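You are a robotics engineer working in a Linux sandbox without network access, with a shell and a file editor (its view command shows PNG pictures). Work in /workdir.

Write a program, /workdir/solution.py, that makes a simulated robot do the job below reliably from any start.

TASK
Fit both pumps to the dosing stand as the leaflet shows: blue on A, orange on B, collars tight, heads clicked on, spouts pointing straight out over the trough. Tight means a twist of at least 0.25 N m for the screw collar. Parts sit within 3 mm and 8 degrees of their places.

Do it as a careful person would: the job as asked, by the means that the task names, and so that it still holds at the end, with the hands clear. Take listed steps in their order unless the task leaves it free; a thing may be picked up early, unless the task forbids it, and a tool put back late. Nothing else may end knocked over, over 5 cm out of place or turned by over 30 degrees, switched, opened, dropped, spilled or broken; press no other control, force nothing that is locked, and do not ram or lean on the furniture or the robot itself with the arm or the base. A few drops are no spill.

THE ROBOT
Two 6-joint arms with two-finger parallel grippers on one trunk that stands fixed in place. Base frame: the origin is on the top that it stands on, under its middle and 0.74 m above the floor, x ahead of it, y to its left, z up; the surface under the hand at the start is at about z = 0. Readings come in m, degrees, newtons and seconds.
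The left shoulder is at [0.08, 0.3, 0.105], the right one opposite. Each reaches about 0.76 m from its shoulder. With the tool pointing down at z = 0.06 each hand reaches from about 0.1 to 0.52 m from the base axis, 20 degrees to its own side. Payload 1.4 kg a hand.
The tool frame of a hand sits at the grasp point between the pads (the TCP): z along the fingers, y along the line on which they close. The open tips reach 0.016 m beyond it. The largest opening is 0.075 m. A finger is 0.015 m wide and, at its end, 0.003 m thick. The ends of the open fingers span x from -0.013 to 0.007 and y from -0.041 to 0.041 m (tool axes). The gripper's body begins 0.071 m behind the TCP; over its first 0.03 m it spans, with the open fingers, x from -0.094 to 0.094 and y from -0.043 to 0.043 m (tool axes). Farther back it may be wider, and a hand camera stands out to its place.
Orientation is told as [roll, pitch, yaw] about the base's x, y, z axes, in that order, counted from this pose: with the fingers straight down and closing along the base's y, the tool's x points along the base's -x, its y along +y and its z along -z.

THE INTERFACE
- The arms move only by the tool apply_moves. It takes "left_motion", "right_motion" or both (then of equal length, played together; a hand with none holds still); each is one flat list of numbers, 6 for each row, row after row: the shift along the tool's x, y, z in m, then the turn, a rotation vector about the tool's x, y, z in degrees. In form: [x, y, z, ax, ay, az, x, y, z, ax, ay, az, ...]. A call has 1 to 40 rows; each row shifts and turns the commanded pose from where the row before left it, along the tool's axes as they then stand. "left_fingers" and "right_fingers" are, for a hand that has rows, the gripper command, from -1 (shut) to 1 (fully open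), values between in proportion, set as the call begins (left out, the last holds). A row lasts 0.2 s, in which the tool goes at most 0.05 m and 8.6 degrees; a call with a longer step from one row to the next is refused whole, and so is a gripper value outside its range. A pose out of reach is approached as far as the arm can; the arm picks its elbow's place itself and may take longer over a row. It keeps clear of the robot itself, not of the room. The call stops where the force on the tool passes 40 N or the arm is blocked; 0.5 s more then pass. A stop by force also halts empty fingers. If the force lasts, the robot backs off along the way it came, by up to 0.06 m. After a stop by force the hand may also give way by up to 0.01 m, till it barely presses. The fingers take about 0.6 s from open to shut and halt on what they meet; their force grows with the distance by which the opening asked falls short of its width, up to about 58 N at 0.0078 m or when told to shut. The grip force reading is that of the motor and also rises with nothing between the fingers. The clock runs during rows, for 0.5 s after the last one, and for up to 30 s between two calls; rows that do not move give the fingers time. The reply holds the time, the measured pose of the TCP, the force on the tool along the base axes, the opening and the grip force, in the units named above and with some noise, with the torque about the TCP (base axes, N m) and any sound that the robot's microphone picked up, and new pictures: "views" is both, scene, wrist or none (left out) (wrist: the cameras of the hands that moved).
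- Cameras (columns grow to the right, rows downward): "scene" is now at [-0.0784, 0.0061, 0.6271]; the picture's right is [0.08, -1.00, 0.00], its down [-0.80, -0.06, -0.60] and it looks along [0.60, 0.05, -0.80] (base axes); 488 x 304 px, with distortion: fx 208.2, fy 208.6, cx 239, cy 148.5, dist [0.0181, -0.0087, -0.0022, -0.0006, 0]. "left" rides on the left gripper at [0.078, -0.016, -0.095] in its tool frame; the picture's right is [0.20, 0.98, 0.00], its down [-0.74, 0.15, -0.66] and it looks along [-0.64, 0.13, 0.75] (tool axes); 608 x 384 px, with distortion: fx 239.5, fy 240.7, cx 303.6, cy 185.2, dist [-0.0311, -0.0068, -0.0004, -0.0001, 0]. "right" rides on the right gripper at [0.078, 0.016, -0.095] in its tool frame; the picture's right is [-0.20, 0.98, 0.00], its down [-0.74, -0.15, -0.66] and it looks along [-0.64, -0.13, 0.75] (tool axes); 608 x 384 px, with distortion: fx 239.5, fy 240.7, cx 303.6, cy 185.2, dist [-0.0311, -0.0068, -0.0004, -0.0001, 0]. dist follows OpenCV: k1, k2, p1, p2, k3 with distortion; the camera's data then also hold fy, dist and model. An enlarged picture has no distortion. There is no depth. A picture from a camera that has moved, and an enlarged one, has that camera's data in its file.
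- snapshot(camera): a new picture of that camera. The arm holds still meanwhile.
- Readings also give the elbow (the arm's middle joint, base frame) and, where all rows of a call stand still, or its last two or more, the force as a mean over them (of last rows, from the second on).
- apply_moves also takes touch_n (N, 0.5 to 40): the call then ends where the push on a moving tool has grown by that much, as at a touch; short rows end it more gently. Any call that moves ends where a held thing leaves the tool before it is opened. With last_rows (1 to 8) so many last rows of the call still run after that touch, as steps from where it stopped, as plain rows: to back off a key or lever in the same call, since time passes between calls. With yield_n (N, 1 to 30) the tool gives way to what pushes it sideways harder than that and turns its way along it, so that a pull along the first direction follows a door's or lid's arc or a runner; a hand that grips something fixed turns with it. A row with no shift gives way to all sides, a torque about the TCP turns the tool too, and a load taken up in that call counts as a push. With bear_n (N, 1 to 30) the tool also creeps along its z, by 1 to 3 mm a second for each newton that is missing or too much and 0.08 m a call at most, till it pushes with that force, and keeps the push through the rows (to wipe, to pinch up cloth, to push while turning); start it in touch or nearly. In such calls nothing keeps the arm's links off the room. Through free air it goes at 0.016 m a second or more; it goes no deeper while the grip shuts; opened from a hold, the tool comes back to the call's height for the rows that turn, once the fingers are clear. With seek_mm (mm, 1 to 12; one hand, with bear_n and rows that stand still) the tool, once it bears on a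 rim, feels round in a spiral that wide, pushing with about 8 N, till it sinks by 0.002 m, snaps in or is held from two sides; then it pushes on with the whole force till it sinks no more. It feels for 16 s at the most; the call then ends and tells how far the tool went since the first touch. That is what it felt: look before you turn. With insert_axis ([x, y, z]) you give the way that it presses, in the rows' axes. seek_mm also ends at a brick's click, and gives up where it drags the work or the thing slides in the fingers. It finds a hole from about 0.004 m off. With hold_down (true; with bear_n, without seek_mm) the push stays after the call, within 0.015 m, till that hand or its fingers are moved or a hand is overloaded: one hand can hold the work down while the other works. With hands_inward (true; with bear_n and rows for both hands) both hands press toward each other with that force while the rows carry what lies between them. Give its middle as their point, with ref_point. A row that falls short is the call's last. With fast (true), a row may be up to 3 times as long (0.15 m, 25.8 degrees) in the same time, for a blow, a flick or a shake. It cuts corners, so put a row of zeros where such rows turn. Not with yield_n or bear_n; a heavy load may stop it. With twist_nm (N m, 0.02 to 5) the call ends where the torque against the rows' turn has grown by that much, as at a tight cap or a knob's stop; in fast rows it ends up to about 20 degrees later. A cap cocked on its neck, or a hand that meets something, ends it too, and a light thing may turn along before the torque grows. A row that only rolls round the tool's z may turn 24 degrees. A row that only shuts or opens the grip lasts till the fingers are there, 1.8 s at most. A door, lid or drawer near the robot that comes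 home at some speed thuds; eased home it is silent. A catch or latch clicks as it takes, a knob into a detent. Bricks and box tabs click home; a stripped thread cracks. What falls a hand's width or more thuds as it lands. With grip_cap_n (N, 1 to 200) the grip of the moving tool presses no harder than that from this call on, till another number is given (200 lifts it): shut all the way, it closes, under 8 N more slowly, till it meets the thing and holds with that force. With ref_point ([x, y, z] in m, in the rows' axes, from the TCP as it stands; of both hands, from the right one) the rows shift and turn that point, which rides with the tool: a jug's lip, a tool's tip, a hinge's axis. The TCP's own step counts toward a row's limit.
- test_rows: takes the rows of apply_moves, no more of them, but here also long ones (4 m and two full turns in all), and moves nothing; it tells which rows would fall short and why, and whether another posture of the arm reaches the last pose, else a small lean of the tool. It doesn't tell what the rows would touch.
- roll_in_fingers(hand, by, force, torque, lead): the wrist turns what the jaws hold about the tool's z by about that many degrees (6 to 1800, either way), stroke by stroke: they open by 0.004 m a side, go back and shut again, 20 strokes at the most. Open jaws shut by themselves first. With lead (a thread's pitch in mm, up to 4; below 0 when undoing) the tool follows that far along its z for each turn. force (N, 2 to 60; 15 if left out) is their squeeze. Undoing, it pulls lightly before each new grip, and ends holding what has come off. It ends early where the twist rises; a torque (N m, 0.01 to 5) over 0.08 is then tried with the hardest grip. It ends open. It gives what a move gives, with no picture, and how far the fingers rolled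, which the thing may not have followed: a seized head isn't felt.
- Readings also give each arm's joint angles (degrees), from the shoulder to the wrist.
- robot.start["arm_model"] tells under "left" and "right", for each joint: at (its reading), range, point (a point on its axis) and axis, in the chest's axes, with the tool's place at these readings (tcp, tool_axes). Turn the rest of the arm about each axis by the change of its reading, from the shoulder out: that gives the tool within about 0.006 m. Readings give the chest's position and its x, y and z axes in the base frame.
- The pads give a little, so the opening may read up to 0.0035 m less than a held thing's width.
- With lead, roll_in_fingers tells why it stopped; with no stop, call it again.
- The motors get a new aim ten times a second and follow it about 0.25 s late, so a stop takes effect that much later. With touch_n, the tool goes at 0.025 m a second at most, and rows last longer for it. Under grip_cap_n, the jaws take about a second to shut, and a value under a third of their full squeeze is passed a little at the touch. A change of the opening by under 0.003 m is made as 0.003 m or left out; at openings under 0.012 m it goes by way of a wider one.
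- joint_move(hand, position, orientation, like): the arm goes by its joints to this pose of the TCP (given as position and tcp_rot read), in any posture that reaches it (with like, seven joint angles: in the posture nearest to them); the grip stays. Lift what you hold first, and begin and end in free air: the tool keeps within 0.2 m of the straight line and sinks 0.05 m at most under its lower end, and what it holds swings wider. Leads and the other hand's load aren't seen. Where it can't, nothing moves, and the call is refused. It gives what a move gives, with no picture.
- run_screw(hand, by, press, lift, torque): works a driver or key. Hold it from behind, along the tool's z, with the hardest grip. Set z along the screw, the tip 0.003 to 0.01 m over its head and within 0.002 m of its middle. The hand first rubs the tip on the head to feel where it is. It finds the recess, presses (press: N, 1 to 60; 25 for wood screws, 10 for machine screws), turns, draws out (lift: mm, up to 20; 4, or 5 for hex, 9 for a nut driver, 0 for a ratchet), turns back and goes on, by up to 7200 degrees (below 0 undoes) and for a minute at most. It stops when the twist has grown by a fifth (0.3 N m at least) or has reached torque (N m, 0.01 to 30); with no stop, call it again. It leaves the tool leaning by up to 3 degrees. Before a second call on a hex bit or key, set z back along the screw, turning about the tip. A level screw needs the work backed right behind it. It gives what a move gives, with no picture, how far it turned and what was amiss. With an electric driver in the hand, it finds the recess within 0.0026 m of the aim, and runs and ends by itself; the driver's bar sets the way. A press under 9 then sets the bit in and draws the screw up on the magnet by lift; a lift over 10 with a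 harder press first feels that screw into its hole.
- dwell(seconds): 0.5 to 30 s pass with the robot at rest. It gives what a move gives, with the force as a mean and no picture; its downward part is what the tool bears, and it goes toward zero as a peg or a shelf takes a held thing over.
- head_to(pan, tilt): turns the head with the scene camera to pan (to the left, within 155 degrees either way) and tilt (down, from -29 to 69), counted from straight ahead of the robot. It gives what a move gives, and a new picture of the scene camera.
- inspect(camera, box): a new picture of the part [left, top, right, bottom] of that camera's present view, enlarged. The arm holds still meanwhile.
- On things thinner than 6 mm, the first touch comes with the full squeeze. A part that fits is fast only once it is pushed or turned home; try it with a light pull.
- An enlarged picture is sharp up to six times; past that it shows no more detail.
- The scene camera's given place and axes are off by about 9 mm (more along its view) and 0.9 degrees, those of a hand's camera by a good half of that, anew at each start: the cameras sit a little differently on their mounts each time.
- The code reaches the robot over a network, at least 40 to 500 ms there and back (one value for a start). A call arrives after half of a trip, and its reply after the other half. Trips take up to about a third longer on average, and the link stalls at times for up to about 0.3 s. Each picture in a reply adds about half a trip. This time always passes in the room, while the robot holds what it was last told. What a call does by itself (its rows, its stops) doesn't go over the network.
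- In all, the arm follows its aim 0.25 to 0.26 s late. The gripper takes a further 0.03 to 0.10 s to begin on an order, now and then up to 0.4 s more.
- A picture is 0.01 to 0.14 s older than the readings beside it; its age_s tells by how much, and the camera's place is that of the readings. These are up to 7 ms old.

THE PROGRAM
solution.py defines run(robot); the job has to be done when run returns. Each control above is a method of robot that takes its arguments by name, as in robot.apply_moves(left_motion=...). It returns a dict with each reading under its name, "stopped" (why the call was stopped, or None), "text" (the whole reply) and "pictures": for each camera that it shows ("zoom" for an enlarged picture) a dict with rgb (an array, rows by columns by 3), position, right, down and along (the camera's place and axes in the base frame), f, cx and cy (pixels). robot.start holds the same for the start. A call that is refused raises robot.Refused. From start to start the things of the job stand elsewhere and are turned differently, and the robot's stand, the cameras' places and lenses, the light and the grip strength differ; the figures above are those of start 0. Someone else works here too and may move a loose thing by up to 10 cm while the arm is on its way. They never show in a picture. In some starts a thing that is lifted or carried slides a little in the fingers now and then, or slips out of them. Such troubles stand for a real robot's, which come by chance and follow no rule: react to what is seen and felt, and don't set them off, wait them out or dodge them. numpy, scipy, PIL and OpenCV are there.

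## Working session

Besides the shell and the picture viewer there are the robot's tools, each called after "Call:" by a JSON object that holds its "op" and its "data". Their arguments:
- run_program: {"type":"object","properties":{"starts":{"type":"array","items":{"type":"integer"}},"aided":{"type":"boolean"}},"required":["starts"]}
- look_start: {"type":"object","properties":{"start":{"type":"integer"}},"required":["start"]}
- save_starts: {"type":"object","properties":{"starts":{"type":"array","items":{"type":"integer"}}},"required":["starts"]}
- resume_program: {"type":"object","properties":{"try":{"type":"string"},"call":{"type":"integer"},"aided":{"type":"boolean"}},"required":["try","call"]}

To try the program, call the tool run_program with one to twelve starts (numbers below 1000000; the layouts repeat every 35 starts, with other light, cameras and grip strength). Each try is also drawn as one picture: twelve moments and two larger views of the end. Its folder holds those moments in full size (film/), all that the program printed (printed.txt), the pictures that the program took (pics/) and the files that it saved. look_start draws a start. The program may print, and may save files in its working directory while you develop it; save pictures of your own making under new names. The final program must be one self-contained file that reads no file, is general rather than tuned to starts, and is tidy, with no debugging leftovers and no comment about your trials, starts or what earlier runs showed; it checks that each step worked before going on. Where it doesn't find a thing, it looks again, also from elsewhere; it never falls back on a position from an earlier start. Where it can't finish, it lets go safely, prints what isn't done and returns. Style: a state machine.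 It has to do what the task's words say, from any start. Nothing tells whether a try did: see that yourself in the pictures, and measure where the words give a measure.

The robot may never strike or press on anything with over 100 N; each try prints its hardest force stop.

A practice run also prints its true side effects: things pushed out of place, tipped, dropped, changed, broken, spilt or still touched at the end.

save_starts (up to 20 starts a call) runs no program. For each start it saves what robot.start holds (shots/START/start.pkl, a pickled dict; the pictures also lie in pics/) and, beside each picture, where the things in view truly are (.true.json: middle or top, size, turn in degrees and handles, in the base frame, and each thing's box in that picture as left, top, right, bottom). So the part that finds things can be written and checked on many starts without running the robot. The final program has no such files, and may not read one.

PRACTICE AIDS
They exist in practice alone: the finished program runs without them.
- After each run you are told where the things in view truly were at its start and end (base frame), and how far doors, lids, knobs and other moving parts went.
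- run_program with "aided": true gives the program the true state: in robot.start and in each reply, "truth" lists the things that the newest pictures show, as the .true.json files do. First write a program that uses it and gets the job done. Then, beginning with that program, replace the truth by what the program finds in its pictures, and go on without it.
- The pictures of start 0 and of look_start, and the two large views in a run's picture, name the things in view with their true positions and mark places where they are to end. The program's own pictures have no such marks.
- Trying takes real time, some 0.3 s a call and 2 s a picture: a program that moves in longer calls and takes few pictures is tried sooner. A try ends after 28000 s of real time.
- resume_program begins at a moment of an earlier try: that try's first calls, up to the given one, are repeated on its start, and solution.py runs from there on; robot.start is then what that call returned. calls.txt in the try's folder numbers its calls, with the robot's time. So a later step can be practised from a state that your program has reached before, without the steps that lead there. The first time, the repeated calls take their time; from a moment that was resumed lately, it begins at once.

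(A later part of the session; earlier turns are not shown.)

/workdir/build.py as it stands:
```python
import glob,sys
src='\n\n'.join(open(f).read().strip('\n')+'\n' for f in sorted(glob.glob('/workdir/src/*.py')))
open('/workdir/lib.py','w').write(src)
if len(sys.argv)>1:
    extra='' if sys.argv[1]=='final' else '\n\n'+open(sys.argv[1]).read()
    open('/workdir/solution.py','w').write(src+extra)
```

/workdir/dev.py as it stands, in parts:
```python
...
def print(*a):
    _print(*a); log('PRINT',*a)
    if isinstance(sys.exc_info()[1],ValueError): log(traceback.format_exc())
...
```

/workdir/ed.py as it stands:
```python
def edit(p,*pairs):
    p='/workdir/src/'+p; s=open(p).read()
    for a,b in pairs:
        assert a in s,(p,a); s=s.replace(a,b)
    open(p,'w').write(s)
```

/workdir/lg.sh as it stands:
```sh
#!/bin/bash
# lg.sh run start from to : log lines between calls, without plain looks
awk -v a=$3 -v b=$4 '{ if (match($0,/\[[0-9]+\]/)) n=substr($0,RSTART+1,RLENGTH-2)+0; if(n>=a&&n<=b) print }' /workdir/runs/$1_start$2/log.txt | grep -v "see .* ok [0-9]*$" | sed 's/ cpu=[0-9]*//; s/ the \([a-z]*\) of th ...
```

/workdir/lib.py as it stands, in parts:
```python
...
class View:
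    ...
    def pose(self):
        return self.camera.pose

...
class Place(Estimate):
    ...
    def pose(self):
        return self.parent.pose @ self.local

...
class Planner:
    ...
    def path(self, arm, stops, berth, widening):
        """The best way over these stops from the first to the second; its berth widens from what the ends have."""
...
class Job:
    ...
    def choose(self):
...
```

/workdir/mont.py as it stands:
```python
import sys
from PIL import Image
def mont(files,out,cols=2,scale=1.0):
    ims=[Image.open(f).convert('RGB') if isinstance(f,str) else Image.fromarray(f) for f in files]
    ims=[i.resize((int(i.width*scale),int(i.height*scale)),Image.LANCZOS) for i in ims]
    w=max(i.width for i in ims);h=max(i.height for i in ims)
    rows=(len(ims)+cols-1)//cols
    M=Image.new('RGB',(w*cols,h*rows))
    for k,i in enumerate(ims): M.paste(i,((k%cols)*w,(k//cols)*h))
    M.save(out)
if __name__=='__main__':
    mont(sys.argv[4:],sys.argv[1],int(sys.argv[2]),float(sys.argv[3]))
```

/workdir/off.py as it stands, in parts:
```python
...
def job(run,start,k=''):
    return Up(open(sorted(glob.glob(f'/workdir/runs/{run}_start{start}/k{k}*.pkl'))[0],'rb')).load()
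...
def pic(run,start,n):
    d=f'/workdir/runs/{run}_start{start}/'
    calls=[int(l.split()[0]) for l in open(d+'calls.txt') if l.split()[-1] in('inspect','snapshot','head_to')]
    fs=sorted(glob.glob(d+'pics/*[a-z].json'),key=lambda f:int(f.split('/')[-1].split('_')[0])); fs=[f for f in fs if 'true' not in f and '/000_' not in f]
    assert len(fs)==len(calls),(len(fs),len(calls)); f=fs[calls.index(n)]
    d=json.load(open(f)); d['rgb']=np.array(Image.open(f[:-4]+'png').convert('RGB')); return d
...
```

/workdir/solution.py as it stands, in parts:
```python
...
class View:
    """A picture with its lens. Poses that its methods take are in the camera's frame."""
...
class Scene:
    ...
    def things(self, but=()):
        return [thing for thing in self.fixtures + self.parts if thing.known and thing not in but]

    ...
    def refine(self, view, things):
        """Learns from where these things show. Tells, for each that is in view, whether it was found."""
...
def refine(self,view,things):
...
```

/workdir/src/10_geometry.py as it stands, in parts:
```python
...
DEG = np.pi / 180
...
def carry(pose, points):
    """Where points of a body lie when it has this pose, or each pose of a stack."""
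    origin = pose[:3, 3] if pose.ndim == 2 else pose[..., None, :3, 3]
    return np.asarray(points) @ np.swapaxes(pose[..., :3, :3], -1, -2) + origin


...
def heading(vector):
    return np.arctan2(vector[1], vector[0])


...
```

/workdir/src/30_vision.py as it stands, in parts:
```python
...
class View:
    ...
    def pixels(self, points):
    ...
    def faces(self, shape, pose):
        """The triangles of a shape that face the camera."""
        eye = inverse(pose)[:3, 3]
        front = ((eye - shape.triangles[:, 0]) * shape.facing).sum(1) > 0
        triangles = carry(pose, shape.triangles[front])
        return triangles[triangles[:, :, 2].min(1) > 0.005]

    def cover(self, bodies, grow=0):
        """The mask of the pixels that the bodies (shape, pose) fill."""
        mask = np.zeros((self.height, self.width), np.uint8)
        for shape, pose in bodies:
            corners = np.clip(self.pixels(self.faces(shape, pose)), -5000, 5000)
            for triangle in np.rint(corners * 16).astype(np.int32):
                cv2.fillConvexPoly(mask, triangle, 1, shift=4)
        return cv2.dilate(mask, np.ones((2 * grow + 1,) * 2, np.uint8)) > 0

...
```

View /workdir/v/a.png

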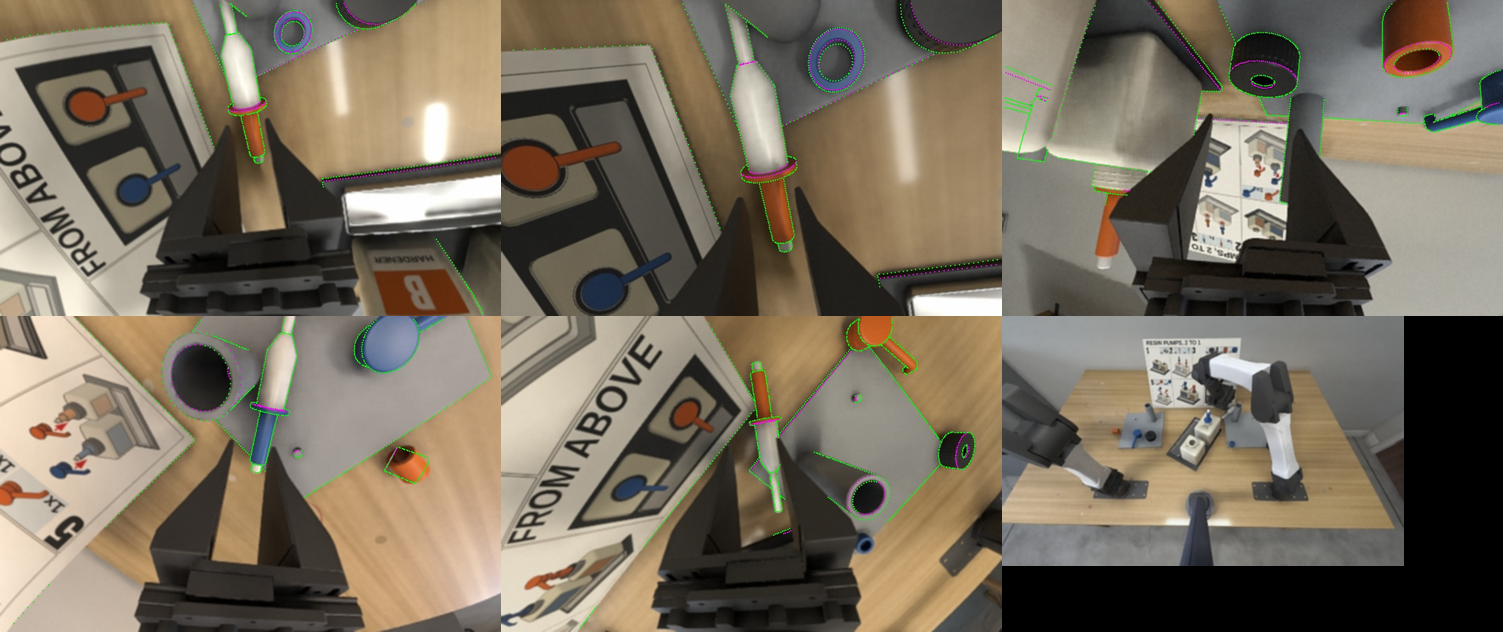

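```bash
cd /workdir; python3 - <<'E'
from ed import edit
edit('30_vision.py',("""        triangles = carry(pose, shape.triangles[front])
        return triangles[triangles[:, :, 2].min(1) > 0.005]
""","""        return carry(pose, shape.triangles[front])
"""),("""            corners = np.clip(self.pixels(self.faces(shape, pose)), -5000, 5000)
""","""            faces = self.faces(shape, pose)
            corners = np.clip(self.pixels(faces[faces[:, :, 2].min(1) > 0.005]), -5000, 5000)
"""))
E
python3 build.py; for s in 75 89; do echo == $s; grep -E "plan |SHOVE|SET_ASIDE|retraced|APPROACH" runs/028_start$s/log.txt | sed -e 's/ cpu=[0-9]*//; s/the \([a-z]*\) of the \([a-z]*\) pump/\2 \1/; s/  */ /g; s/part-seat.*//; s/ w [0-9].*//' | tr '\n' ' ' | sed 's/\[\([0-9]*\)\] t=[0-9]* APPROACH/\n\1/g' | cut -c1-200; echo; done; grep -B3 "PRINT Setback" runs/028_start84/log.txt | cut -c1-150
```

```text
== 75

27 blue barrel  plan left cost 0.5 at [ 0. 0. 28.] lean 64 
59 orange barrel  plan right cost 2.4 at [ 0. 0. -24.] lean 128 [71] t=175 SET_ASIDE orange barrel  
79 orange barrel  plan right cost 0.3 at [ 0. 0. 28.] lean 72 
116 blue collar  plan right cost 0.1 at [ 0. 0. 15.] lean 32 
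284 orange collar  plan right cost 0.2 at [ 0. 0. 15.] lean 32 
399 blue ring  plan right cost 0.2 at [ 0. 0. 13.8] lean 24 
434 orange ring  plan left cost 0.3 at [ 0. 0. 18.5] lean 40 
465 blue head  plan left cost 2.1 at [ 0. 0. 20.] lean 32 
504 orange head  plan right cost 4.7 at [0. 0. 1.] lean 72 [517] t=1077 SET_ASIDE orange head  
525 orange head  plan right cost 0.0 at [ 0. 0. 20.] lean 24 

== 89

27 blue barrel  plan left cost 0.4 at [ 0. 0. 28.] lean 72 
40 blue barrel  plan left cost 1.1 at [ 0. 0. 28.] lean 80  retraced orange ring [-3.3 7.2 4.2 33.8 26.5 -0.9] 
94 orange barrel  plan right cost 9.4 at [ 0. 0. -24.] lean -120 
108 orange barrel  plan right cost 10.3 at [-21.7 12.5 0. ] lean 84 [112] t=238 SHOVE orange barrel  retraced orange barrel [ 5.6 -11.2 1.6 -13.4 -4.1 -0. ] 
127 orange barrel  plan right cost 2.0 at [ 0. 0. 17.] lean 88 
160 blue collar  plan left cost 0.2 at [ 0. 0. 15.] lean 32 
293 orange collar  plan right cost 0.2 at [ 0. 0. 15.] lean 32 
409 blue ring  plan right cost 0.0 at [ 0. 0. 13.8] lean 24 
442 orange ring  plan left cost 1.3 at [ 0. 0. 18.5] lean 64 
499 blue head  plan left cost 0.3 at [ 0. 0. 20.] lean 24 
538 orange head  plan right cost 0.1 at [ 0. 0. 20.] lean 24 [552] t=1095 SET_ASIDE orange head  
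561 orange head  plan right cost 0.5 at [ 0. 0. 20.] lean 32 

[217] t=444 cpu=44 APPROACH the collar of the orange pump w 57.8 F [-3.4  1.2 -1.6]
   plan left cost 0.7 at [ 0.  0. 15.] lean 32
   [220] see left f240 ok 9 MISS ['orange ring'] collar[ 1.9 -0.8 -1.7 -0.2  0. ] collar[-1.8 -1.9  0.7 -0.   0.8]
PRINT Setback with the collar of the orange pump: not found where expected: orange ring
```

```bash
cd /workdir; cat > /tmp/t.py <<'E'
import sys; sys.path.insert(0,'/workdir')
from off import *
np.set_printoptions(precision=1,suppress=True)
for f in sorted(glob.glob('runs/028_start75/k*choose.pkl')):
    k=f.split('/k')[-1][:3]; j=job('028',75,k); b=j.scene.boards[1]; a=j.scene.stand; print(k,b.pose[:2,3]*1000,round(heading(b.pose[:,0])/DEG,1),a.pose[:2,3]*1000,end=' | ')
E
python3 /tmp/t.py; echo; ./lg.sh 028 75 504 526 150; ./lg.sh 028 75 59 80 150; rm -f v/a.png; python3 mont.py v/a.png 3 0.55 runs/028_start84/o220.jpg runs/028_start75/o509.jpg runs/028_start75/o064.jpg
```

```text
027 [ 298.  -301.8] -88.1 [285.9 -46.5] | 059 [ 298.3 -302.6] -88.1 [286.3 -47.4] | 079 [ 292.4 -301.6] -88.4 [281.8 -46.2] | 116 [ 291.4 -301.3] -88.5 [281.2 -45.9] | 284 [ 291.2 -301.5] -88.3 [280.3 -46.1] | 399 [ 291.6 -301.6] -88.3 [280.7 -45.8] | 434 [ 291.6 -301.8] -88.3 [280.8 -46.3] | 465 [ 291.5 -302. ] -88.3 [280.6 -46.4] | 504 [ 291.6 -301.9] -88.3 [280.7 -46.4] | 525 [ 292.6 -301.6] -88.3 [281.3 -46.1] | 562 [ 293.3 -301.8] -88.2 [281.7 -46.2] | 564 [ 293.3 -301.8] -88.2 [281.7 -46.2] | 565 [ 293.3 -301.8] -88.2 [281.7 -46.2] | 566 [ 293.3 -301.8] -88.2 [281.7 -46.2] | 
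[504] t=1047 CHOOSE blue head ps [-0.2 -0.1 0.7 -0.6 1.3 -2.6] w 46.2 F [-3.8 5.9 -5.1]
[504] t=1047 APPROACH orange head w 46.2 F [-3.8 5.9 -5.1]
 plan right cost 4.7 at [0. 0. 1.] lean 72
[510] t=1069 GRASP orange head w 39.8 F [7.8 -4.3 1. ]
[515] t=1075 LIFT orange head ps [-336.2 -128.6 -152. -4.3 -83. 98.2] w 32.0 F [0.3 -0.1 -0.2]
 [516] felt miss [-0.6 0.2 -1. ] ps [-336.2 -127.9 -108. -4.3 -82.9 98.4] w 32.0 F [0.1 0.4 -2.5]
 [517] see right f728 ok 1 orange head[-0.3 -0.7 0.8 -1.5 0.3]
[517] t=1077 CARRY orange head ps [-337. -127.7 -107.4 -4.5 -84.5 97.6] w 32.0 F [0.1 0.4 -2.5]
[517] t=1077 SET_ASIDE orange head ps [-337. -127.7 -107.4 -4.5 -84.5 97.6] w 32.0 F [0.1 0.4 -2.5]
 [520] see right f240 ok 10 blue barrel[-0.2 -0.9 -1.1 0. 0.4] orange barrel[0.1 -0.9 -1.1 0. 0.4] collar[-0.3 -0.9 -1.1 0. 0.4] collar[-0.1 -0.9 -1.2
 [522] felt miss [0.2 -0.2 -0.8] ps [-280.8 -58.7 -146.5 23.2 18.5 -121.2] w 32.0 F [0.1 -0.3 2. ]
 [524] felt miss [-0.1 -0.4 -0.9] w 40.0 F [0.7 1.1 -2.7]
 [525] see right f800 ok 3 orange head[-2.5 -4.7 0.6 0. 0.5]
[525] t=1094 CHOOSE orange head w 40.0 F [0.7 1.1 -2.7]
[525] t=1094 APPROACH orange head w 40.0 F [0.7 1.1 -2.7]
 plan right cost 0.0 at [0. 0. 20.] lean 24
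[59] t=143 CHOOSE blue barrel ps [0. 0.2 -0.2 0. -0.1 -0. ] w 25.0 F [-1.5 1.7 -2.4]
[59] t=143 APPROACH orange barrel w 25.0 F [-1.5 1.7 -2.4]
 plan right cost 2.4 at [0. 0. -24.] lean 128
 [63] see right f240 ok 8 blue barrel[-2.6 2.5 -2. 0.4 0.5] orange barrel[0.6 1.1 -4.9 -0.1 -0.6]
[65] t=166 GRASP orange barrel w 33.3 F [2. -2.7 1.4]
[69] t=171 LIFT orange barrel ps [-216.6 -103.5 -90.6 81.2 21.4 107.9] w 22.0 F [0.4 -1.4 0.3]
 [70] felt miss [-2.1 -0.4 -3.6] ps [-217. -101.4 4.5 81.4 22.8 108.5] w 22.0 F [-2.6 0.9 -5. ]
 [71] see right f659 ok 1 orange barrel[-1. -0.5 -1.5 0.1 -0.4]
[71] t=175 CARRY orange barrel ps [-217.1 -100.7 4.9 82.2 21.4 108. ] w 22.0 F [-2.6 0.9 -5. ]
[71] t=175 SET_ASIDE orange barrel ps [-217.1 -100.7 4.9 82.2 21.4 108. ] w 22.0 F [-2.6 0.9 -5. ]
 [76] felt miss [0.1 0.2 -0.7] ps [-284.4 -93.9 -90.5 84. -2.2 88.5] w 22.0 F [-0.5 -0.7 2.3]
 [78] felt miss [-0.5 0.4 -1.6] w 33.0 F [0.1 -1.2 -2.3]
[79] t=187 CHOOSE orange barrel w 33.0 F [0.1 -1.2 -2.3]
[79] t=187 APPROACH orange barrel w 33.0 F [0.1 -1.2 -2.3]
 plan right cost 0.3 at [0. 0. 28.] lean 72
```

View /workdir/v/a.png

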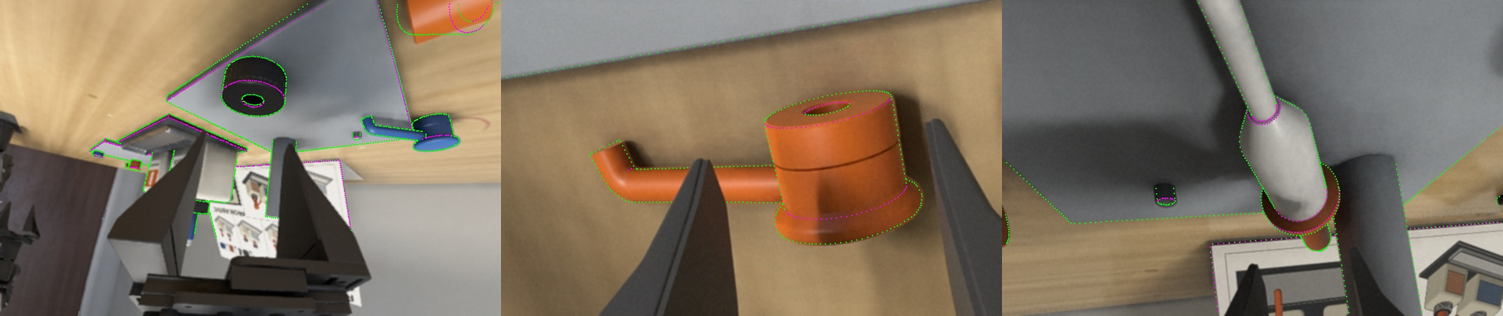

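```bash
cd /workdir; python3 build.py final; python3 -m pyflakes solution.py 2>&1 | head; grep -n "truth\|open(\|pickle\|/workdir\|sys\." solution.py | head; wc -l solution.py; tail -5 solution.py; cp solution.py final_v1.py; cat > /tmp/t.py <<'E'
import sys; sys.path.insert(0,'/workdir')
from off import *
j=job('028',77,'298'); v=View(pic('028',77,298),j.arm.camera)
print({t.name:ok for t,ok in j.scene.refine(v,j.scene.things()).items()})
E
python3 /tmp/t.py
```

```text
python3.13: No module named pyflakes
2346 solution.py

def run(robot):
    job = Job(robot)
    while job.state:
        job.advance()
{'stand': True, 'left board': True, 'leaflet': True, 'orange barrel': True, 'collar': True, 'orange ring': True, 'blue head': True}
```

Call:
{"op": "run_program", "data": {"starts": [20,21,22,23,24,25,26]}}

```text
start 20: the program ran to its end; ended at 1073 s after 570 calls; force stops 0; side effects: none; picture: runs/029_start20/film.png
truly, at the start (base frame, m): dosing stand middle [0.275, -0.014, 0.057], turned -84.0 degrees; blue pump barrel middle [0.278, 0.161, 0.022], turned 84.0 degrees; blue stroke ring middle [0.237, -0.335, 0.012], turned -67.0 degrees; orange pump barrel middle [0.499, -0.221, 0.014], turned -157.0 degrees; orange stroke ring middle [0.335, 0.346, 0.013], turned -8.0 degrees; screw collar middle [0.261, 0.278, 0.018], turned 45.0 degrees; blue pump head middle [0.428, 0.343, 0.015], turned -127.0 degrees; screw collar middle [0.303, -0.202, 0.018], turned -38.0 degrees; orange pump head middle [0.39, -0.337, 0.022], turned 119.0 degrees; second pump parts board middle [0.343, -0.259, 0.055], turned -91.0 degrees; first pump parts board middle [0.34, 0.225, 0.055], turned -90.0 degrees; pump leaflet middle [0.606,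 -0.006, 0.133], turned -91.0 degrees
truly, at the end (base frame, m): dosing stand middle [0.275, -0.014, 0.057], turned -84.0 degrees; blue pump barrel middle [0.299, 0.045, 0.094], turned 12.0 degrees; blue stroke ring middle [0.299, 0.045, 0.127], turned 137.0 degrees; orange pump barrel middle [0.311, -0.074, 0.094], turned -98.0 degrees; orange stroke ring middle [0.31, -0.074, 0.134], turned -108.0 degrees; screw collar middle [0.299, 0.045, 0.111], turned -38.0 degrees; blue pump head middle [0.272, 0.043, 0.177], turned -84.0 degrees; screw collar middle [0.311, -0.075, 0.111], turned -30.0 degrees; orange pump head middle [0.284, -0.077, 0.177], turned -84.0 degrees; second pump parts board middle [0.343, -0.259, 0.055], turned -91.0 degrees; first pump parts board middle [0.34, 0.225, 0.055], turned -90.0 degrees
Both pumps are fitted.

start 21: the program ran to its end; ended at 1028 s after 549 calls; force stops 0; side effects: none; picture: runs/029_start21/film.png
truly, at the start (base frame, m): dosing stand middle [0.297, -0.021, 0.057], turned 99.0 degrees; blue pump barrel middle [0.397, 0.214, 0.022], turned -110.0 degrees; blue stroke ring middle [0.346, -0.247, 0.014], turned -96.0 degrees; orange pump barrel middle [0.269, -0.25, 0.022], turned -66.0 degrees; orange stroke ring middle [0.289, 0.254, 0.022], turned 72.0 degrees; screw collar middle [0.438, 0.134, 0.015], turned -89.0 degrees; blue pump head middle [0.41, 0.345, 0.017], turned 167.0 degrees; screw collar middle [0.276, -0.351, 0.018], turned 80.0 degrees; orange pump head middle [0.393, -0.307, 0.022], turned -95.0 degrees; second pump parts board middle [0.341, -0.269, 0.055], turned -91.0 degrees; first pump parts board middle [0.34, 0.225, 0.055], turned -90.0 degrees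; pump leaflet middle [0.608, 0.017, 0.133], turned -86.0 degrees
truly, at the end (base frame, m): dosing stand middle [0.297, -0.021, 0.057], turned 99.0 degrees; blue pump barrel middle [0.276, -0.081, 0.094], turned 72.0 degrees; blue stroke ring middle [0.276, -0.08, 0.127], turned -96.0 degrees; orange pump barrel middle [0.257, 0.038, 0.094], turned -9.0 degrees; orange stroke ring middle [0.256, 0.038, 0.134], turned 15.0 degrees; screw collar middle [0.257, 0.038, 0.111], turned -139.0 degrees; blue pump head middle [0.303, -0.076, 0.178], turned 99.0 degrees; screw collar middle [0.276, -0.081, 0.111], turned 147.0 degrees; orange pump head middle [0.284, 0.042, 0.177], turned 99.0 degrees; second pump parts board middle [0.341, -0.269, 0.055], turned -91.0 degrees; first pump parts board middle [0.34, 0.225, 0.055], turned -90.0 degrees
Both pumps are fitted.

start 22: the program ran to its end; ended at 1074 s after 638 calls; force stops 0; side effects: none; picture: runs/029_start22/film.png
truly, at the start (base frame, m): dosing stand middle [0.305, -0.038, 0.057], turned 172.0 degrees; blue pump barrel middle [0.267, 0.319, 0.02], turned -29.0 degrees; blue stroke ring middle [0.365, -0.202, 0.014], turned 31.0 degrees; orange pump barrel middle [0.472, -0.254, 0.014], turned -170.0 degrees; orange stroke ring middle [0.337, 0.264, 0.022], turned -134.0 degrees; screw collar middle [0.319, 0.203, 0.018], turned -171.0 degrees; blue pump head middle [0.456, 0.275, 0.017], turned 140.0 degrees; screw collar middle [0.268, -0.192, 0.018], turned -18.0 degrees; orange pump head middle [0.46, -0.334, 0.017], turned 105.0 degrees; second pump parts board middle [0.34, -0.265, 0.055], turned -90.0 degrees; first pump parts board middle [0.34, 0.225, 0.055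], turned -90.0 degrees; pump leaflet middle [0.575, -0.02, 0.133], turned -90.0 degrees
truly, at the end (base frame, m): dosing stand middle [0.305, -0.038, 0.057], turned 172.0 degrees; blue pump barrel middle [0.356, -0.076, 0.094], turned 33.0 degrees; blue stroke ring middle [0.356, -0.076, 0.127], turned 92.0 degrees; orange pump barrel middle [0.238, -0.058, 0.094], turned -122.0 degrees; orange stroke ring middle [0.237, -0.058, 0.134], turned 173.0 degrees; screw collar middle [0.237, -0.058, 0.111], turned 135.0 degrees; blue pump head middle [0.361, -0.049, 0.177], turned 171.0 degrees; screw collar middle [0.356, -0.076, 0.111], turned 3.0 degrees; orange pump head middle [0.242, -0.031, 0.177], turned 171.0 degrees; second pump parts board middle [0.343, -0.262, 0.055], turned -90.0 degrees; first pump parts board middle [0.34, 0.225, 0.055], turned -90.0 degrees
Setback with the barrel of the orange pump: not found where expected: orange barrel
Setback with the barrel of the orange pump: stopped in row 7 (right hand): the held thing left the tool; the commanded pose is now the measured one
Setback with the barrel of the orange pump: something holds the right hand back
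Both pumps are fitted.

start 23: the program ran to its end; ended at 913 s after 568 calls; force stops 0; side effects: none; picture: runs/029_start23/film.png
truly, at the start (base frame, m): dosing stand middle [0.302, -0.133, 0.057], turned -4.0 degrees; blue pump barrel middle [0.421, 0.125, 0.022], turned 11.0 degrees; blue stroke ring middle [0.234, -0.435, 0.012], turned 29.0 degrees; orange pump barrel middle [0.347, -0.321, 0.022], turned -30.0 degrees; orange stroke ring middle [0.444, 0.242, 0.013], turned 160.0 degrees; screw collar middle [0.267, 0.222, 0.018], turned -106.0 degrees; blue pump head middle [0.342, 0.028, 0.022], turned 11.0 degrees; screw collar middle [0.241, -0.345, 0.018], turned 173.0 degrees; orange pump head middle [0.448, -0.419, 0.022], turned 133.0 degrees; second pump parts board middle [0.337, -0.394, 0.055], turned -86.0 degrees; first pump parts board middle [0.331, 0.134, 0.055], turned -96.0 degrees; pump leaflet middle [0.598, -0.118, 0.133], turned -88.0 degrees
truly, at the end (base frame, m): dosing stand middle [0.302, -0.133, 0.057], turned -4.0 degrees; blue pump barrel middle [0.248, -0.1, 0.094], turned 13.0 degrees; blue stroke ring middle [0.248, -0.1, 0.127], turned -127.0 degrees; orange pump barrel middle [0.368, -0.108, 0.094], turned 115.0 degrees; orange stroke ring middle [0.367, -0.108, 0.134], turned -154.0 degrees; screw collar middle [0.368, -0.108, 0.111], turned -164.0 degrees; blue pump head middle [0.247, -0.127, 0.177], turned -4.0 degrees; screw collar middle [0.248, -0.099, 0.111], turned -112.0 degrees; orange pump head middle [0.366, -0.136, 0.178], turned -5.0 degrees; second pump parts board middle [0.337, -0.394, 0.055], turned -86.0 degrees
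Both pumps are fitted.

start 24: the program ran to its end; ended at 881 s after 542 calls; force stops 0; side effects: none; picture: runs/029_start24/film.png
truly, at the start (base frame, m): dosing stand middle [0.287, 0.038, 0.057], turned -19.0 degrees; blue pump barrel middle [0.367, 0.251, 0.022], turned -44.0 degrees; blue stroke ring middle [0.272, -0.287, 0.014], turned -156.0 degrees; orange pump barrel middle [0.42, -0.186, 0.022], turned 5.0 degrees; orange stroke ring middle [0.272, 0.395, 0.013], turned -4.0 degrees; screw collar middle [0.251, 0.205, 0.018], turned 25.0 degrees; blue pump head middle [0.392, 0.395, 0.017], turned -173.0 degrees; screw collar middle [0.256, -0.198, 0.018], turned -141.0 degrees; orange pump head middle [0.387, -0.307, 0.022], turned 56.0 degrees; first pump parts board middle [0.34, 0.275, 0.055], turned -90.0 degrees; second pump parts board middle [0.334, -0.227, 0.055], turned -86.0 degrees; pump leaflet middle [0.588, 0.006, 0.133], turned -88.0 degrees
truly, at the end (base frame, m): dosing stand middle [0.287, 0.038, 0.057], turned -20.0 degrees; blue pump barrel middle [0.245, 0.085, 0.094], turned 22.0 degrees; blue stroke ring middle [0.244, 0.085, 0.127], turned 174.0 degrees; orange pump barrel middle [0.357, 0.045, 0.094], turned 145.0 degrees; orange stroke ring middle [0.357, 0.046, 0.134], turned -142.0 degrees; screw collar middle [0.244, 0.085, 0.111], turned -28.0 degrees; blue pump head middle [0.236, 0.06, 0.177], turned -19.0 degrees; screw collar middle [0.357, 0.045, 0.111], turned -166.0 degrees; orange pump head middle [0.35, 0.019, 0.177], turned -16.0 degrees; first pump parts board middle [0.34, 0.275, 0.055], turned -90.0 degrees; second pump parts board middle [0.334, -0.227, 0.055],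 turned -86.0 degrees
Both pumps are fitted.

start 25: the program ran to its end; ended at 1160 s after 555 calls; force stops 0; side effects: none; picture: runs/029_start25/film.png
truly, at the start (base frame, m): dosing stand middle [0.197, -0.065, 0.057], turned -20.0 degrees; blue pump barrel middle [0.291, 0.167, 0.022], turned 13.0 degrees; blue stroke ring middle [0.367, -0.364, 0.014], turned -48.0 degrees; orange pump barrel middle [0.273, -0.341, 0.022], turned 109.0 degrees; orange stroke ring middle [0.272, 0.112, 0.022], turned 79.0 degrees; screw collar middle [0.279, 0.28, 0.016], turned 82.0 degrees; blue pump head middle [0.383, 0.273, 0.022], turned 135.0 degrees; screw collar middle [0.301, -0.222, 0.018], turned -100.0 degrees; second pump parts board middle [0.281, -0.295, 0.055], turned -91.0 degrees; first pump parts board middle [0.29, 0.175, 0.055], turned -90.0 degrees; pump leaflet middle [0.533, -0.012, 0.133], turned -93.0 degrees
truly, at the end (base frame, m): dosing stand middle [0.197, -0.065, 0.057], turned -20.0 degrees; blue pump barrel middle [0.155, -0.019, 0.094], turned 59.0 degrees; blue stroke ring middle [0.155, -0.019, 0.127], turned 37.0 degrees; orange pump barrel middle [0.268, -0.059, 0.094], turned 123.0 degrees; orange stroke ring middle [0.268, -0.06, 0.134], turned 21.0 degrees; screw collar middle [0.155, -0.018, 0.111], turned -72.0 degrees; blue pump head middle [0.146, -0.045, 0.177], turned -19.0 degrees; screw collar middle [0.268, -0.059, 0.111], turned -45.0 degrees; orange pump head middle [0.259, -0.085, 0.178], turned -20.0 degrees; second pump parts board middle [0.281, -0.295, 0.055], turned -91.0 degrees
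Setback with the ring of the orange pump: not found where expected: orange ring
Both pumps are fitted.

start 26: the program ran to its end; ended at 1074 s after 568 calls; force stops 0; side effects: none; picture: runs/029_start26/film.png
truly, at the start (base frame, m): dosing stand middle [0.33, 0.08, 0.057], turned -90.0 degrees; blue pump barrel middle [0.401, 0.263, 0.022], turned 139.0 degrees; blue stroke ring middle [0.351, -0.127, 0.014], turned -171.0 degrees; orange pump barrel middle [0.498, -0.127, 0.014], turned -11.0 degrees; orange stroke ring middle [0.416, 0.321, 0.022], turned 46.0 degrees; screw collar middle [0.293, 0.256, 0.018], turned 125.0 degrees; blue pump head middle [0.358, 0.446, 0.017], turned 171.0 degrees; screw collar middle [0.273, -0.101, 0.018], turned 103.0 degrees; orange pump head middle [0.387, -0.2, 0.022], turned 111.0 degrees; first pump parts board middle [0.332, 0.329, 0.055], turned -92.0 degrees; second pump parts board middle [0.34, -0.165, 0.055], turned -90.0 degrees; pump leaflet middle [0.598, 0.131, 0.133], turned -87.0 degrees
truly, at the end (base frame, m): dosing stand middle [0.33, 0.08, 0.057], turned -90.0 degrees; blue pump barrel middle [0.359, 0.136, 0.094], turned 61.0 degrees; blue stroke ring middle [0.359, 0.136, 0.127], turned -180.0 degrees; orange pump barrel middle [0.36, 0.015, 0.094], turned -13.0 degrees; orange stroke ring middle [0.36, 0.015, 0.134], turned 97.0 degrees; screw collar middle [0.36, 0.136, 0.111], turned 91.0 degrees; blue pump head middle [0.332, 0.136, 0.177], turned -89.0 degrees; screw collar middle [0.36, 0.016, 0.111], turned 94.0 degrees; orange pump head middle [0.333, 0.015, 0.177], turned -90.0 degrees; first pump parts board middle [0.332, 0.329, 0.055], turned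 -92.0 degrees
Setback with the barrel of the blue pump: it is not to be seen
Both pumps are fitted.
```

```bash
cd /workdir; ls runs/029_start22 runs/029_start22/film
```

```text
runs/029_start22:
calls.txt
film
film.png
pics
printed.txt
solution.py

runs/029_start22/film:
00_0s.png
01_40s.png
02_85s.png
03_144s.png
04_179s.png
05_268s.png
06_371s.png
07_546s.png
08_638s.png
09_789s.png
10_929s.png
11_1074s.png
```

View /workdir/runs/029_start22/film.png

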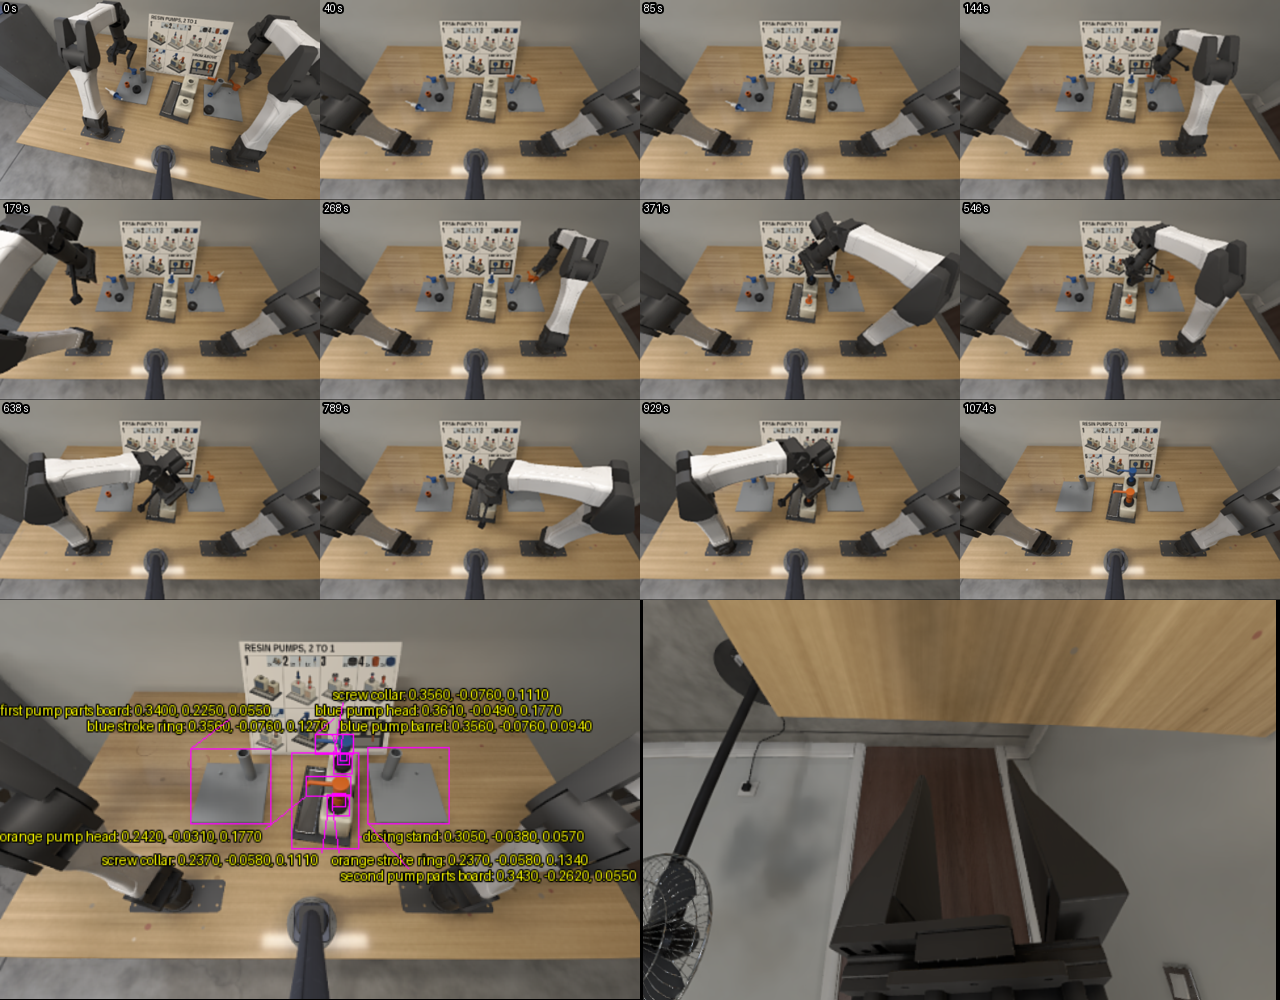

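```bash
cd /workdir; rm -f v/a.png; python3 mont.py v/a.png 4 0.55 $(for s in 20 21 22 23 24 25 26; do ls runs/029_start$s/pics/*.png | sort -t/ -k4 -n | tail -2; done); awk 'NR>=45 && NR<=100 {printf "%s:%s ", $1, substr($4,1,4)}' runs/029_start26/calls.txt; echo; ls runs/029_start26/pics | grep png | sed -n 25,60p | tr '\n' ' '
```

```text
45:insp 46:insp 47:snap 48:appl 49:appl 50:snap 51:insp 52:appl 53:appl 54:appl 55:appl 56:appl 57:snap 58:appl 59:snap 60:insp 61:insp 62:insp 63:snap 64:appl 65:appl 66:snap 67:insp 68:appl 69:appl 70:insp 71:appl 72:appl 73:appl 74:insp 75:appl 76:insp 77:snap 78:appl 79:insp 80:appl 81:insp 82:appl 83:appl 84:appl 85:appl 86:appl 87:appl 88:appl 89:appl 90:appl 91:appl 92:insp 93:insp 94:appl 95:appl 96:snap 97:snap 98:appl 99:appl 100:snap 
055_scene.png 057_scene.png 058_zoom.png 059_zoom.png 060_zoom.png 061_scene.png 065_left.png 067_zoom.png 074_scene.png 076_scene.png 077_zoom.png 078_zoom.png 079_zoom.png 080_scene.png 083_left.png 084_zoom.png 088_zoom.png 092_zoom.png 095_zoom.png 096_left.png 098_zoom.png 100_zoom.png 112_zoom.png 113_zoom.png 117_left.png 118_scene.png 121_scene.png 122_zoom.png 123_zoom.png 124_zoom.png 125_zoom.png 126_scene.png 129_left.png 131_left.png 132_zoom.png 136_zoom.png 
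```

View /workdir/v/a.png

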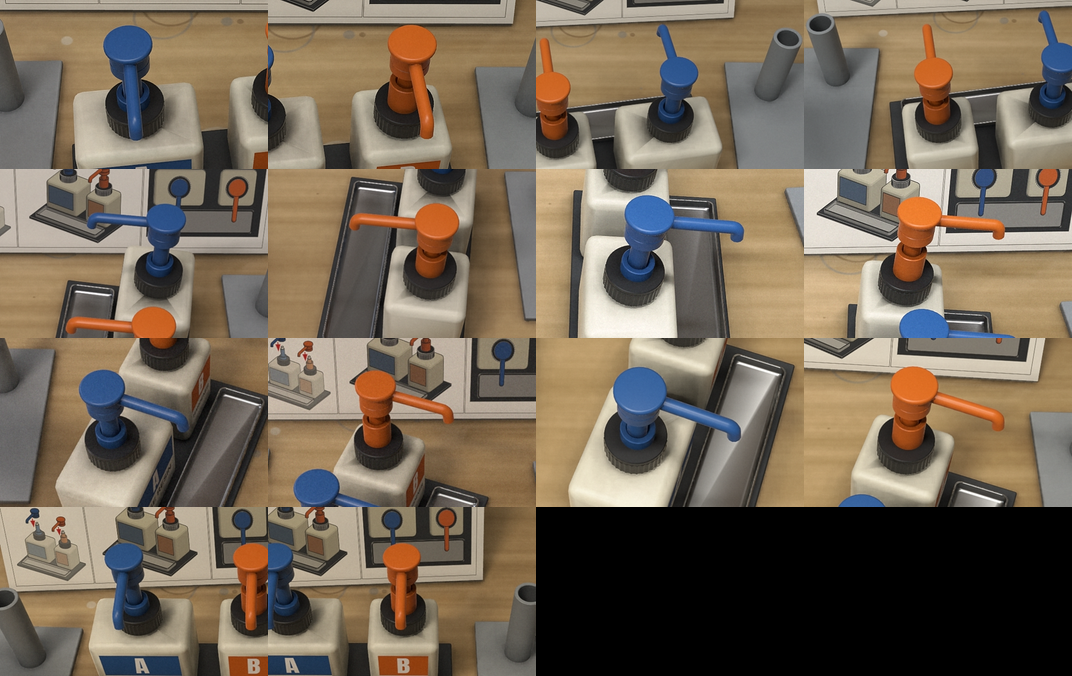

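```bash
cd /workdir; rm -f v/a.png; ls runs/029_start26/pics | grep png | sed -n 4,33p | tr '\n' ' '; python3 mont.py v/a.png 6 0.45 $(ls runs/029_start26/pics/*.png | sed -n 4,33p); awk 'NR<=52 {printf "%s:%s ", $1, substr($4,1,4)}' runs/029_start26/calls.txt
```

```text
001_scene.png 008_scene.png 009_zoom.png 011_zoom.png 012_zoom.png 013_zoom.png 014_zoom.png 015_zoom.png 017_zoom.png 018_zoom.png 019_zoom.png 021_zoom.png 022_scene.png 023_zoom.png 026_left.png 027_zoom.png 030_left.png 036_right.png 039_right.png 046_left.png 047_zoom.png 055_scene.png 057_scene.png 058_zoom.png 059_zoom.png 060_zoom.png 061_scene.png 065_left.png 067_zoom.png 074_scene.png 1:head 2:appl 3:appl 4:appl 5:appl 6:snap 7:insp 8:insp 9:insp 10:insp 11:insp 12:insp 13:insp 14:insp 15:insp 16:insp 17:snap 18:insp 19:appl 20:snap 21:insp 22:appl 23:snap 24:appl 25:appl 26:appl 27:snap 28:appl 29:snap 30:appl 31:appl 32:appl 33:snap 34:insp 35:appl 36:appl 37:appl 38:appl 39:appl 40:appl 41:snap 42:appl 43:snap 44:insp 45:insp 46:insp 47:snap 48:appl 49:appl 50:snap 51:insp 52:appl 
```

View /workdir/v/a.png

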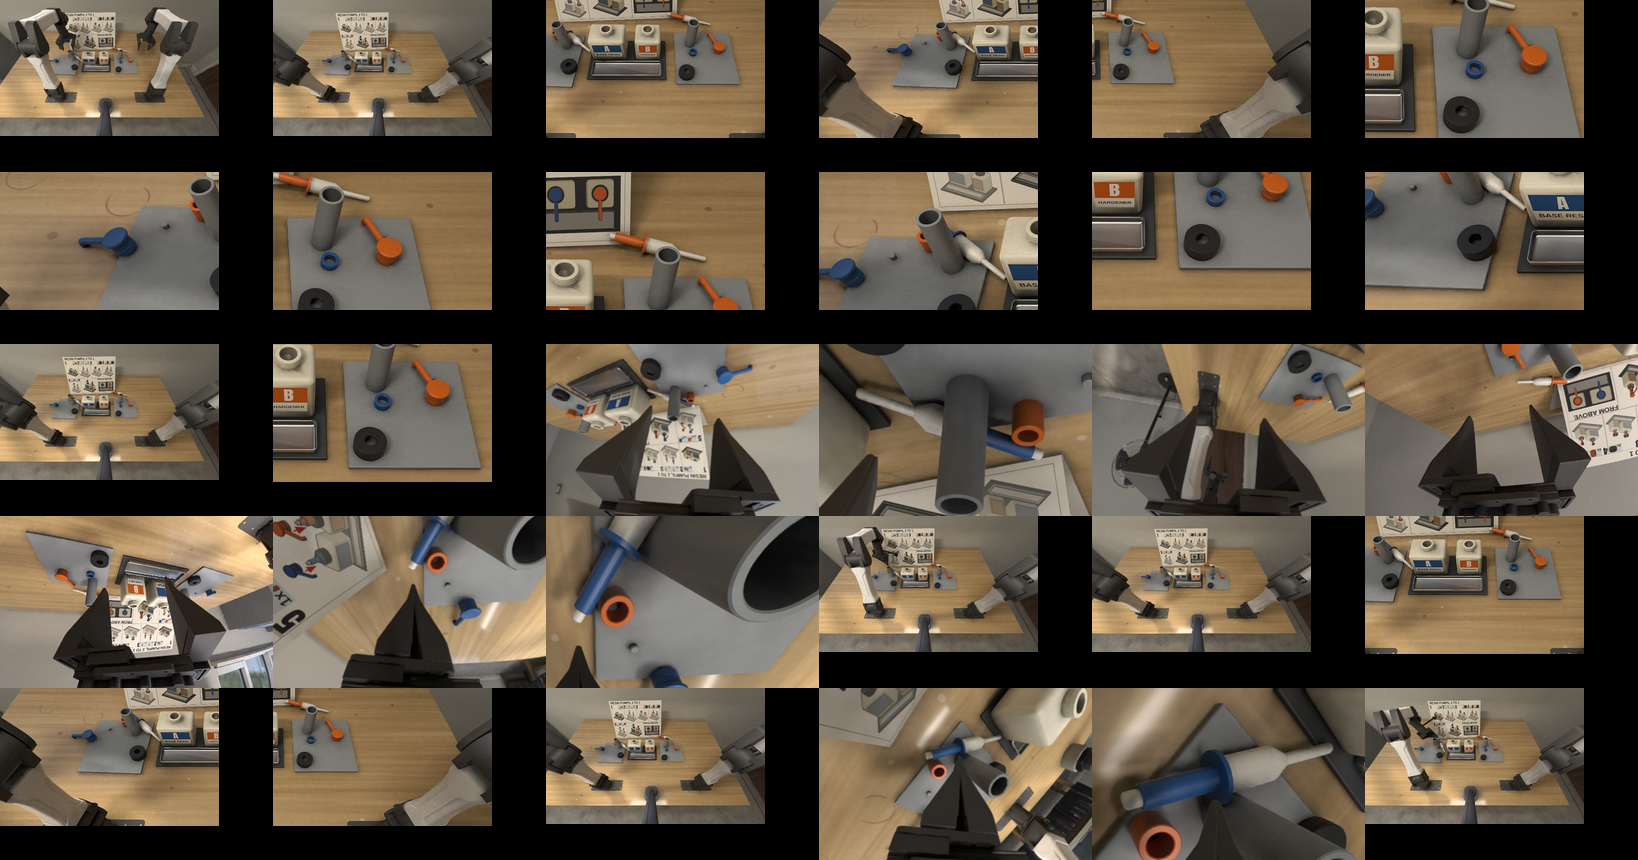

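```bash
cd /workdir; rm -f v/a.png; d=runs/029_start26/pics; python3 mont.py v/a.png 5 0.5 $d/083_left.png $d/084_zoom.png $d/088_zoom.png $d/092_zoom.png $d/095_zoom.png $d/096_left.png $d/098_zoom.png $d/100_zoom.png $d/112_zoom.png $d/113_zoom.png $d/117_left.png $d/118_scene.png $d/122_zoom.png $d/125_zoom.png $d/131_left.png; sed -n 72,100p runs/029_start26/calls.txt | awk '{printf "%s:%s:%s ", $1,$2, substr($4,1,4)}'
```

```text
72:166.1:appl 73:168.0:appl 74:168.3:insp 75:177.1:appl 76:177.3:insp 77:178.0:snap 78:179.1:appl 79:179.4:insp 80:182.8:appl 81:183.0:insp 82:184.4:appl 83:185.3:appl 84:186.3:appl 85:187.3:appl 86:188.2:appl 87:190.0:appl 88:192.4:appl 89:193.3:appl 90:194.7:appl 91:196.6:appl 92:196.9:insp 93:197.3:insp 94:198.5:appl 95:199.9:appl 96:200.1:snap 97:200.9:snap 98:209.9:appl 99:211.5:appl 100:211.7:snap 
```

View /workdir/v/a.png

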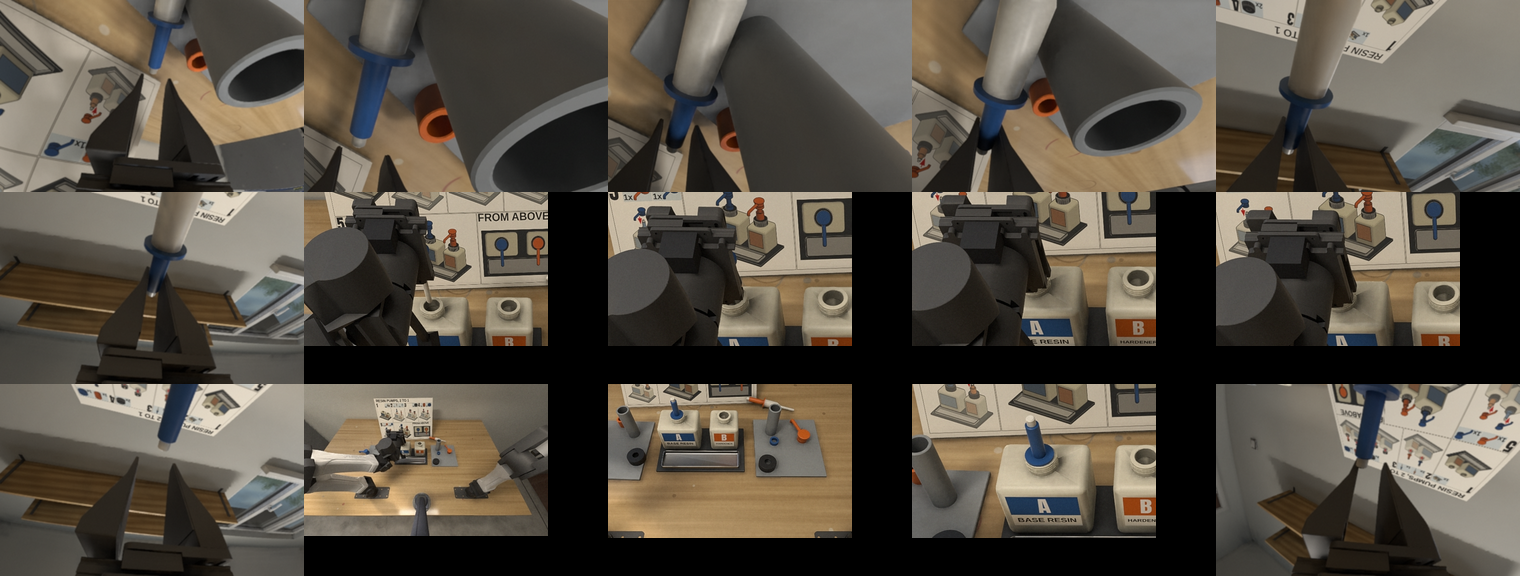

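```bash
cd /workdir; grep -n "faces(" src/*.py; rm -f v/a.png; d=runs/029_start22/pics; ls $d | grep png | sed -n 38,82p | tr '\n' ' '; python3 mont.py v/a.png 6 0.42 $(ls $d/*.png | sed -n 38,82p | grep -E "right|scene" | head -24)
```

```text
src/30_vision.py:60:    def faces(self, shape, pose):
src/30_vision.py:70:            faces = self.faces(shape, pose)
src/30_vision.py:87:            a, b, c = self.faces(shape, pose).transpose(1, 0, 2)
src/45_arm.py:26:    def faces(self, point):
src/70_job.py:483:            if camera.faces(neck[:3, 3]):
095_right.png 096_zoom.png 097_scene.png 099_scene.png 100_zoom.png 101_zoom.png 102_zoom.png 103_zoom.png 104_zoom.png 105_scene.png 106_zoom.png 107_zoom.png 108_zoom.png 111_left.png 112_zoom.png 116_right.png 117_zoom.png 118_zoom.png 120_right.png 121_zoom.png 125_left.png 126_zoom.png 132_right.png 133_zoom.png 141_right.png 142_scene.png 144_scene.png 145_zoom.png 146_zoom.png 147_zoom.png 148_zoom.png 149_scene.png 152_right.png 153_zoom.png 156_zoom.png 162_zoom.png 164_zoom.png 165_right.png 172_zoom.png 175_right.png 176_zoom.png 179_zoom.png 187_zoom.png 189_zoom.png 190_right.png 
```

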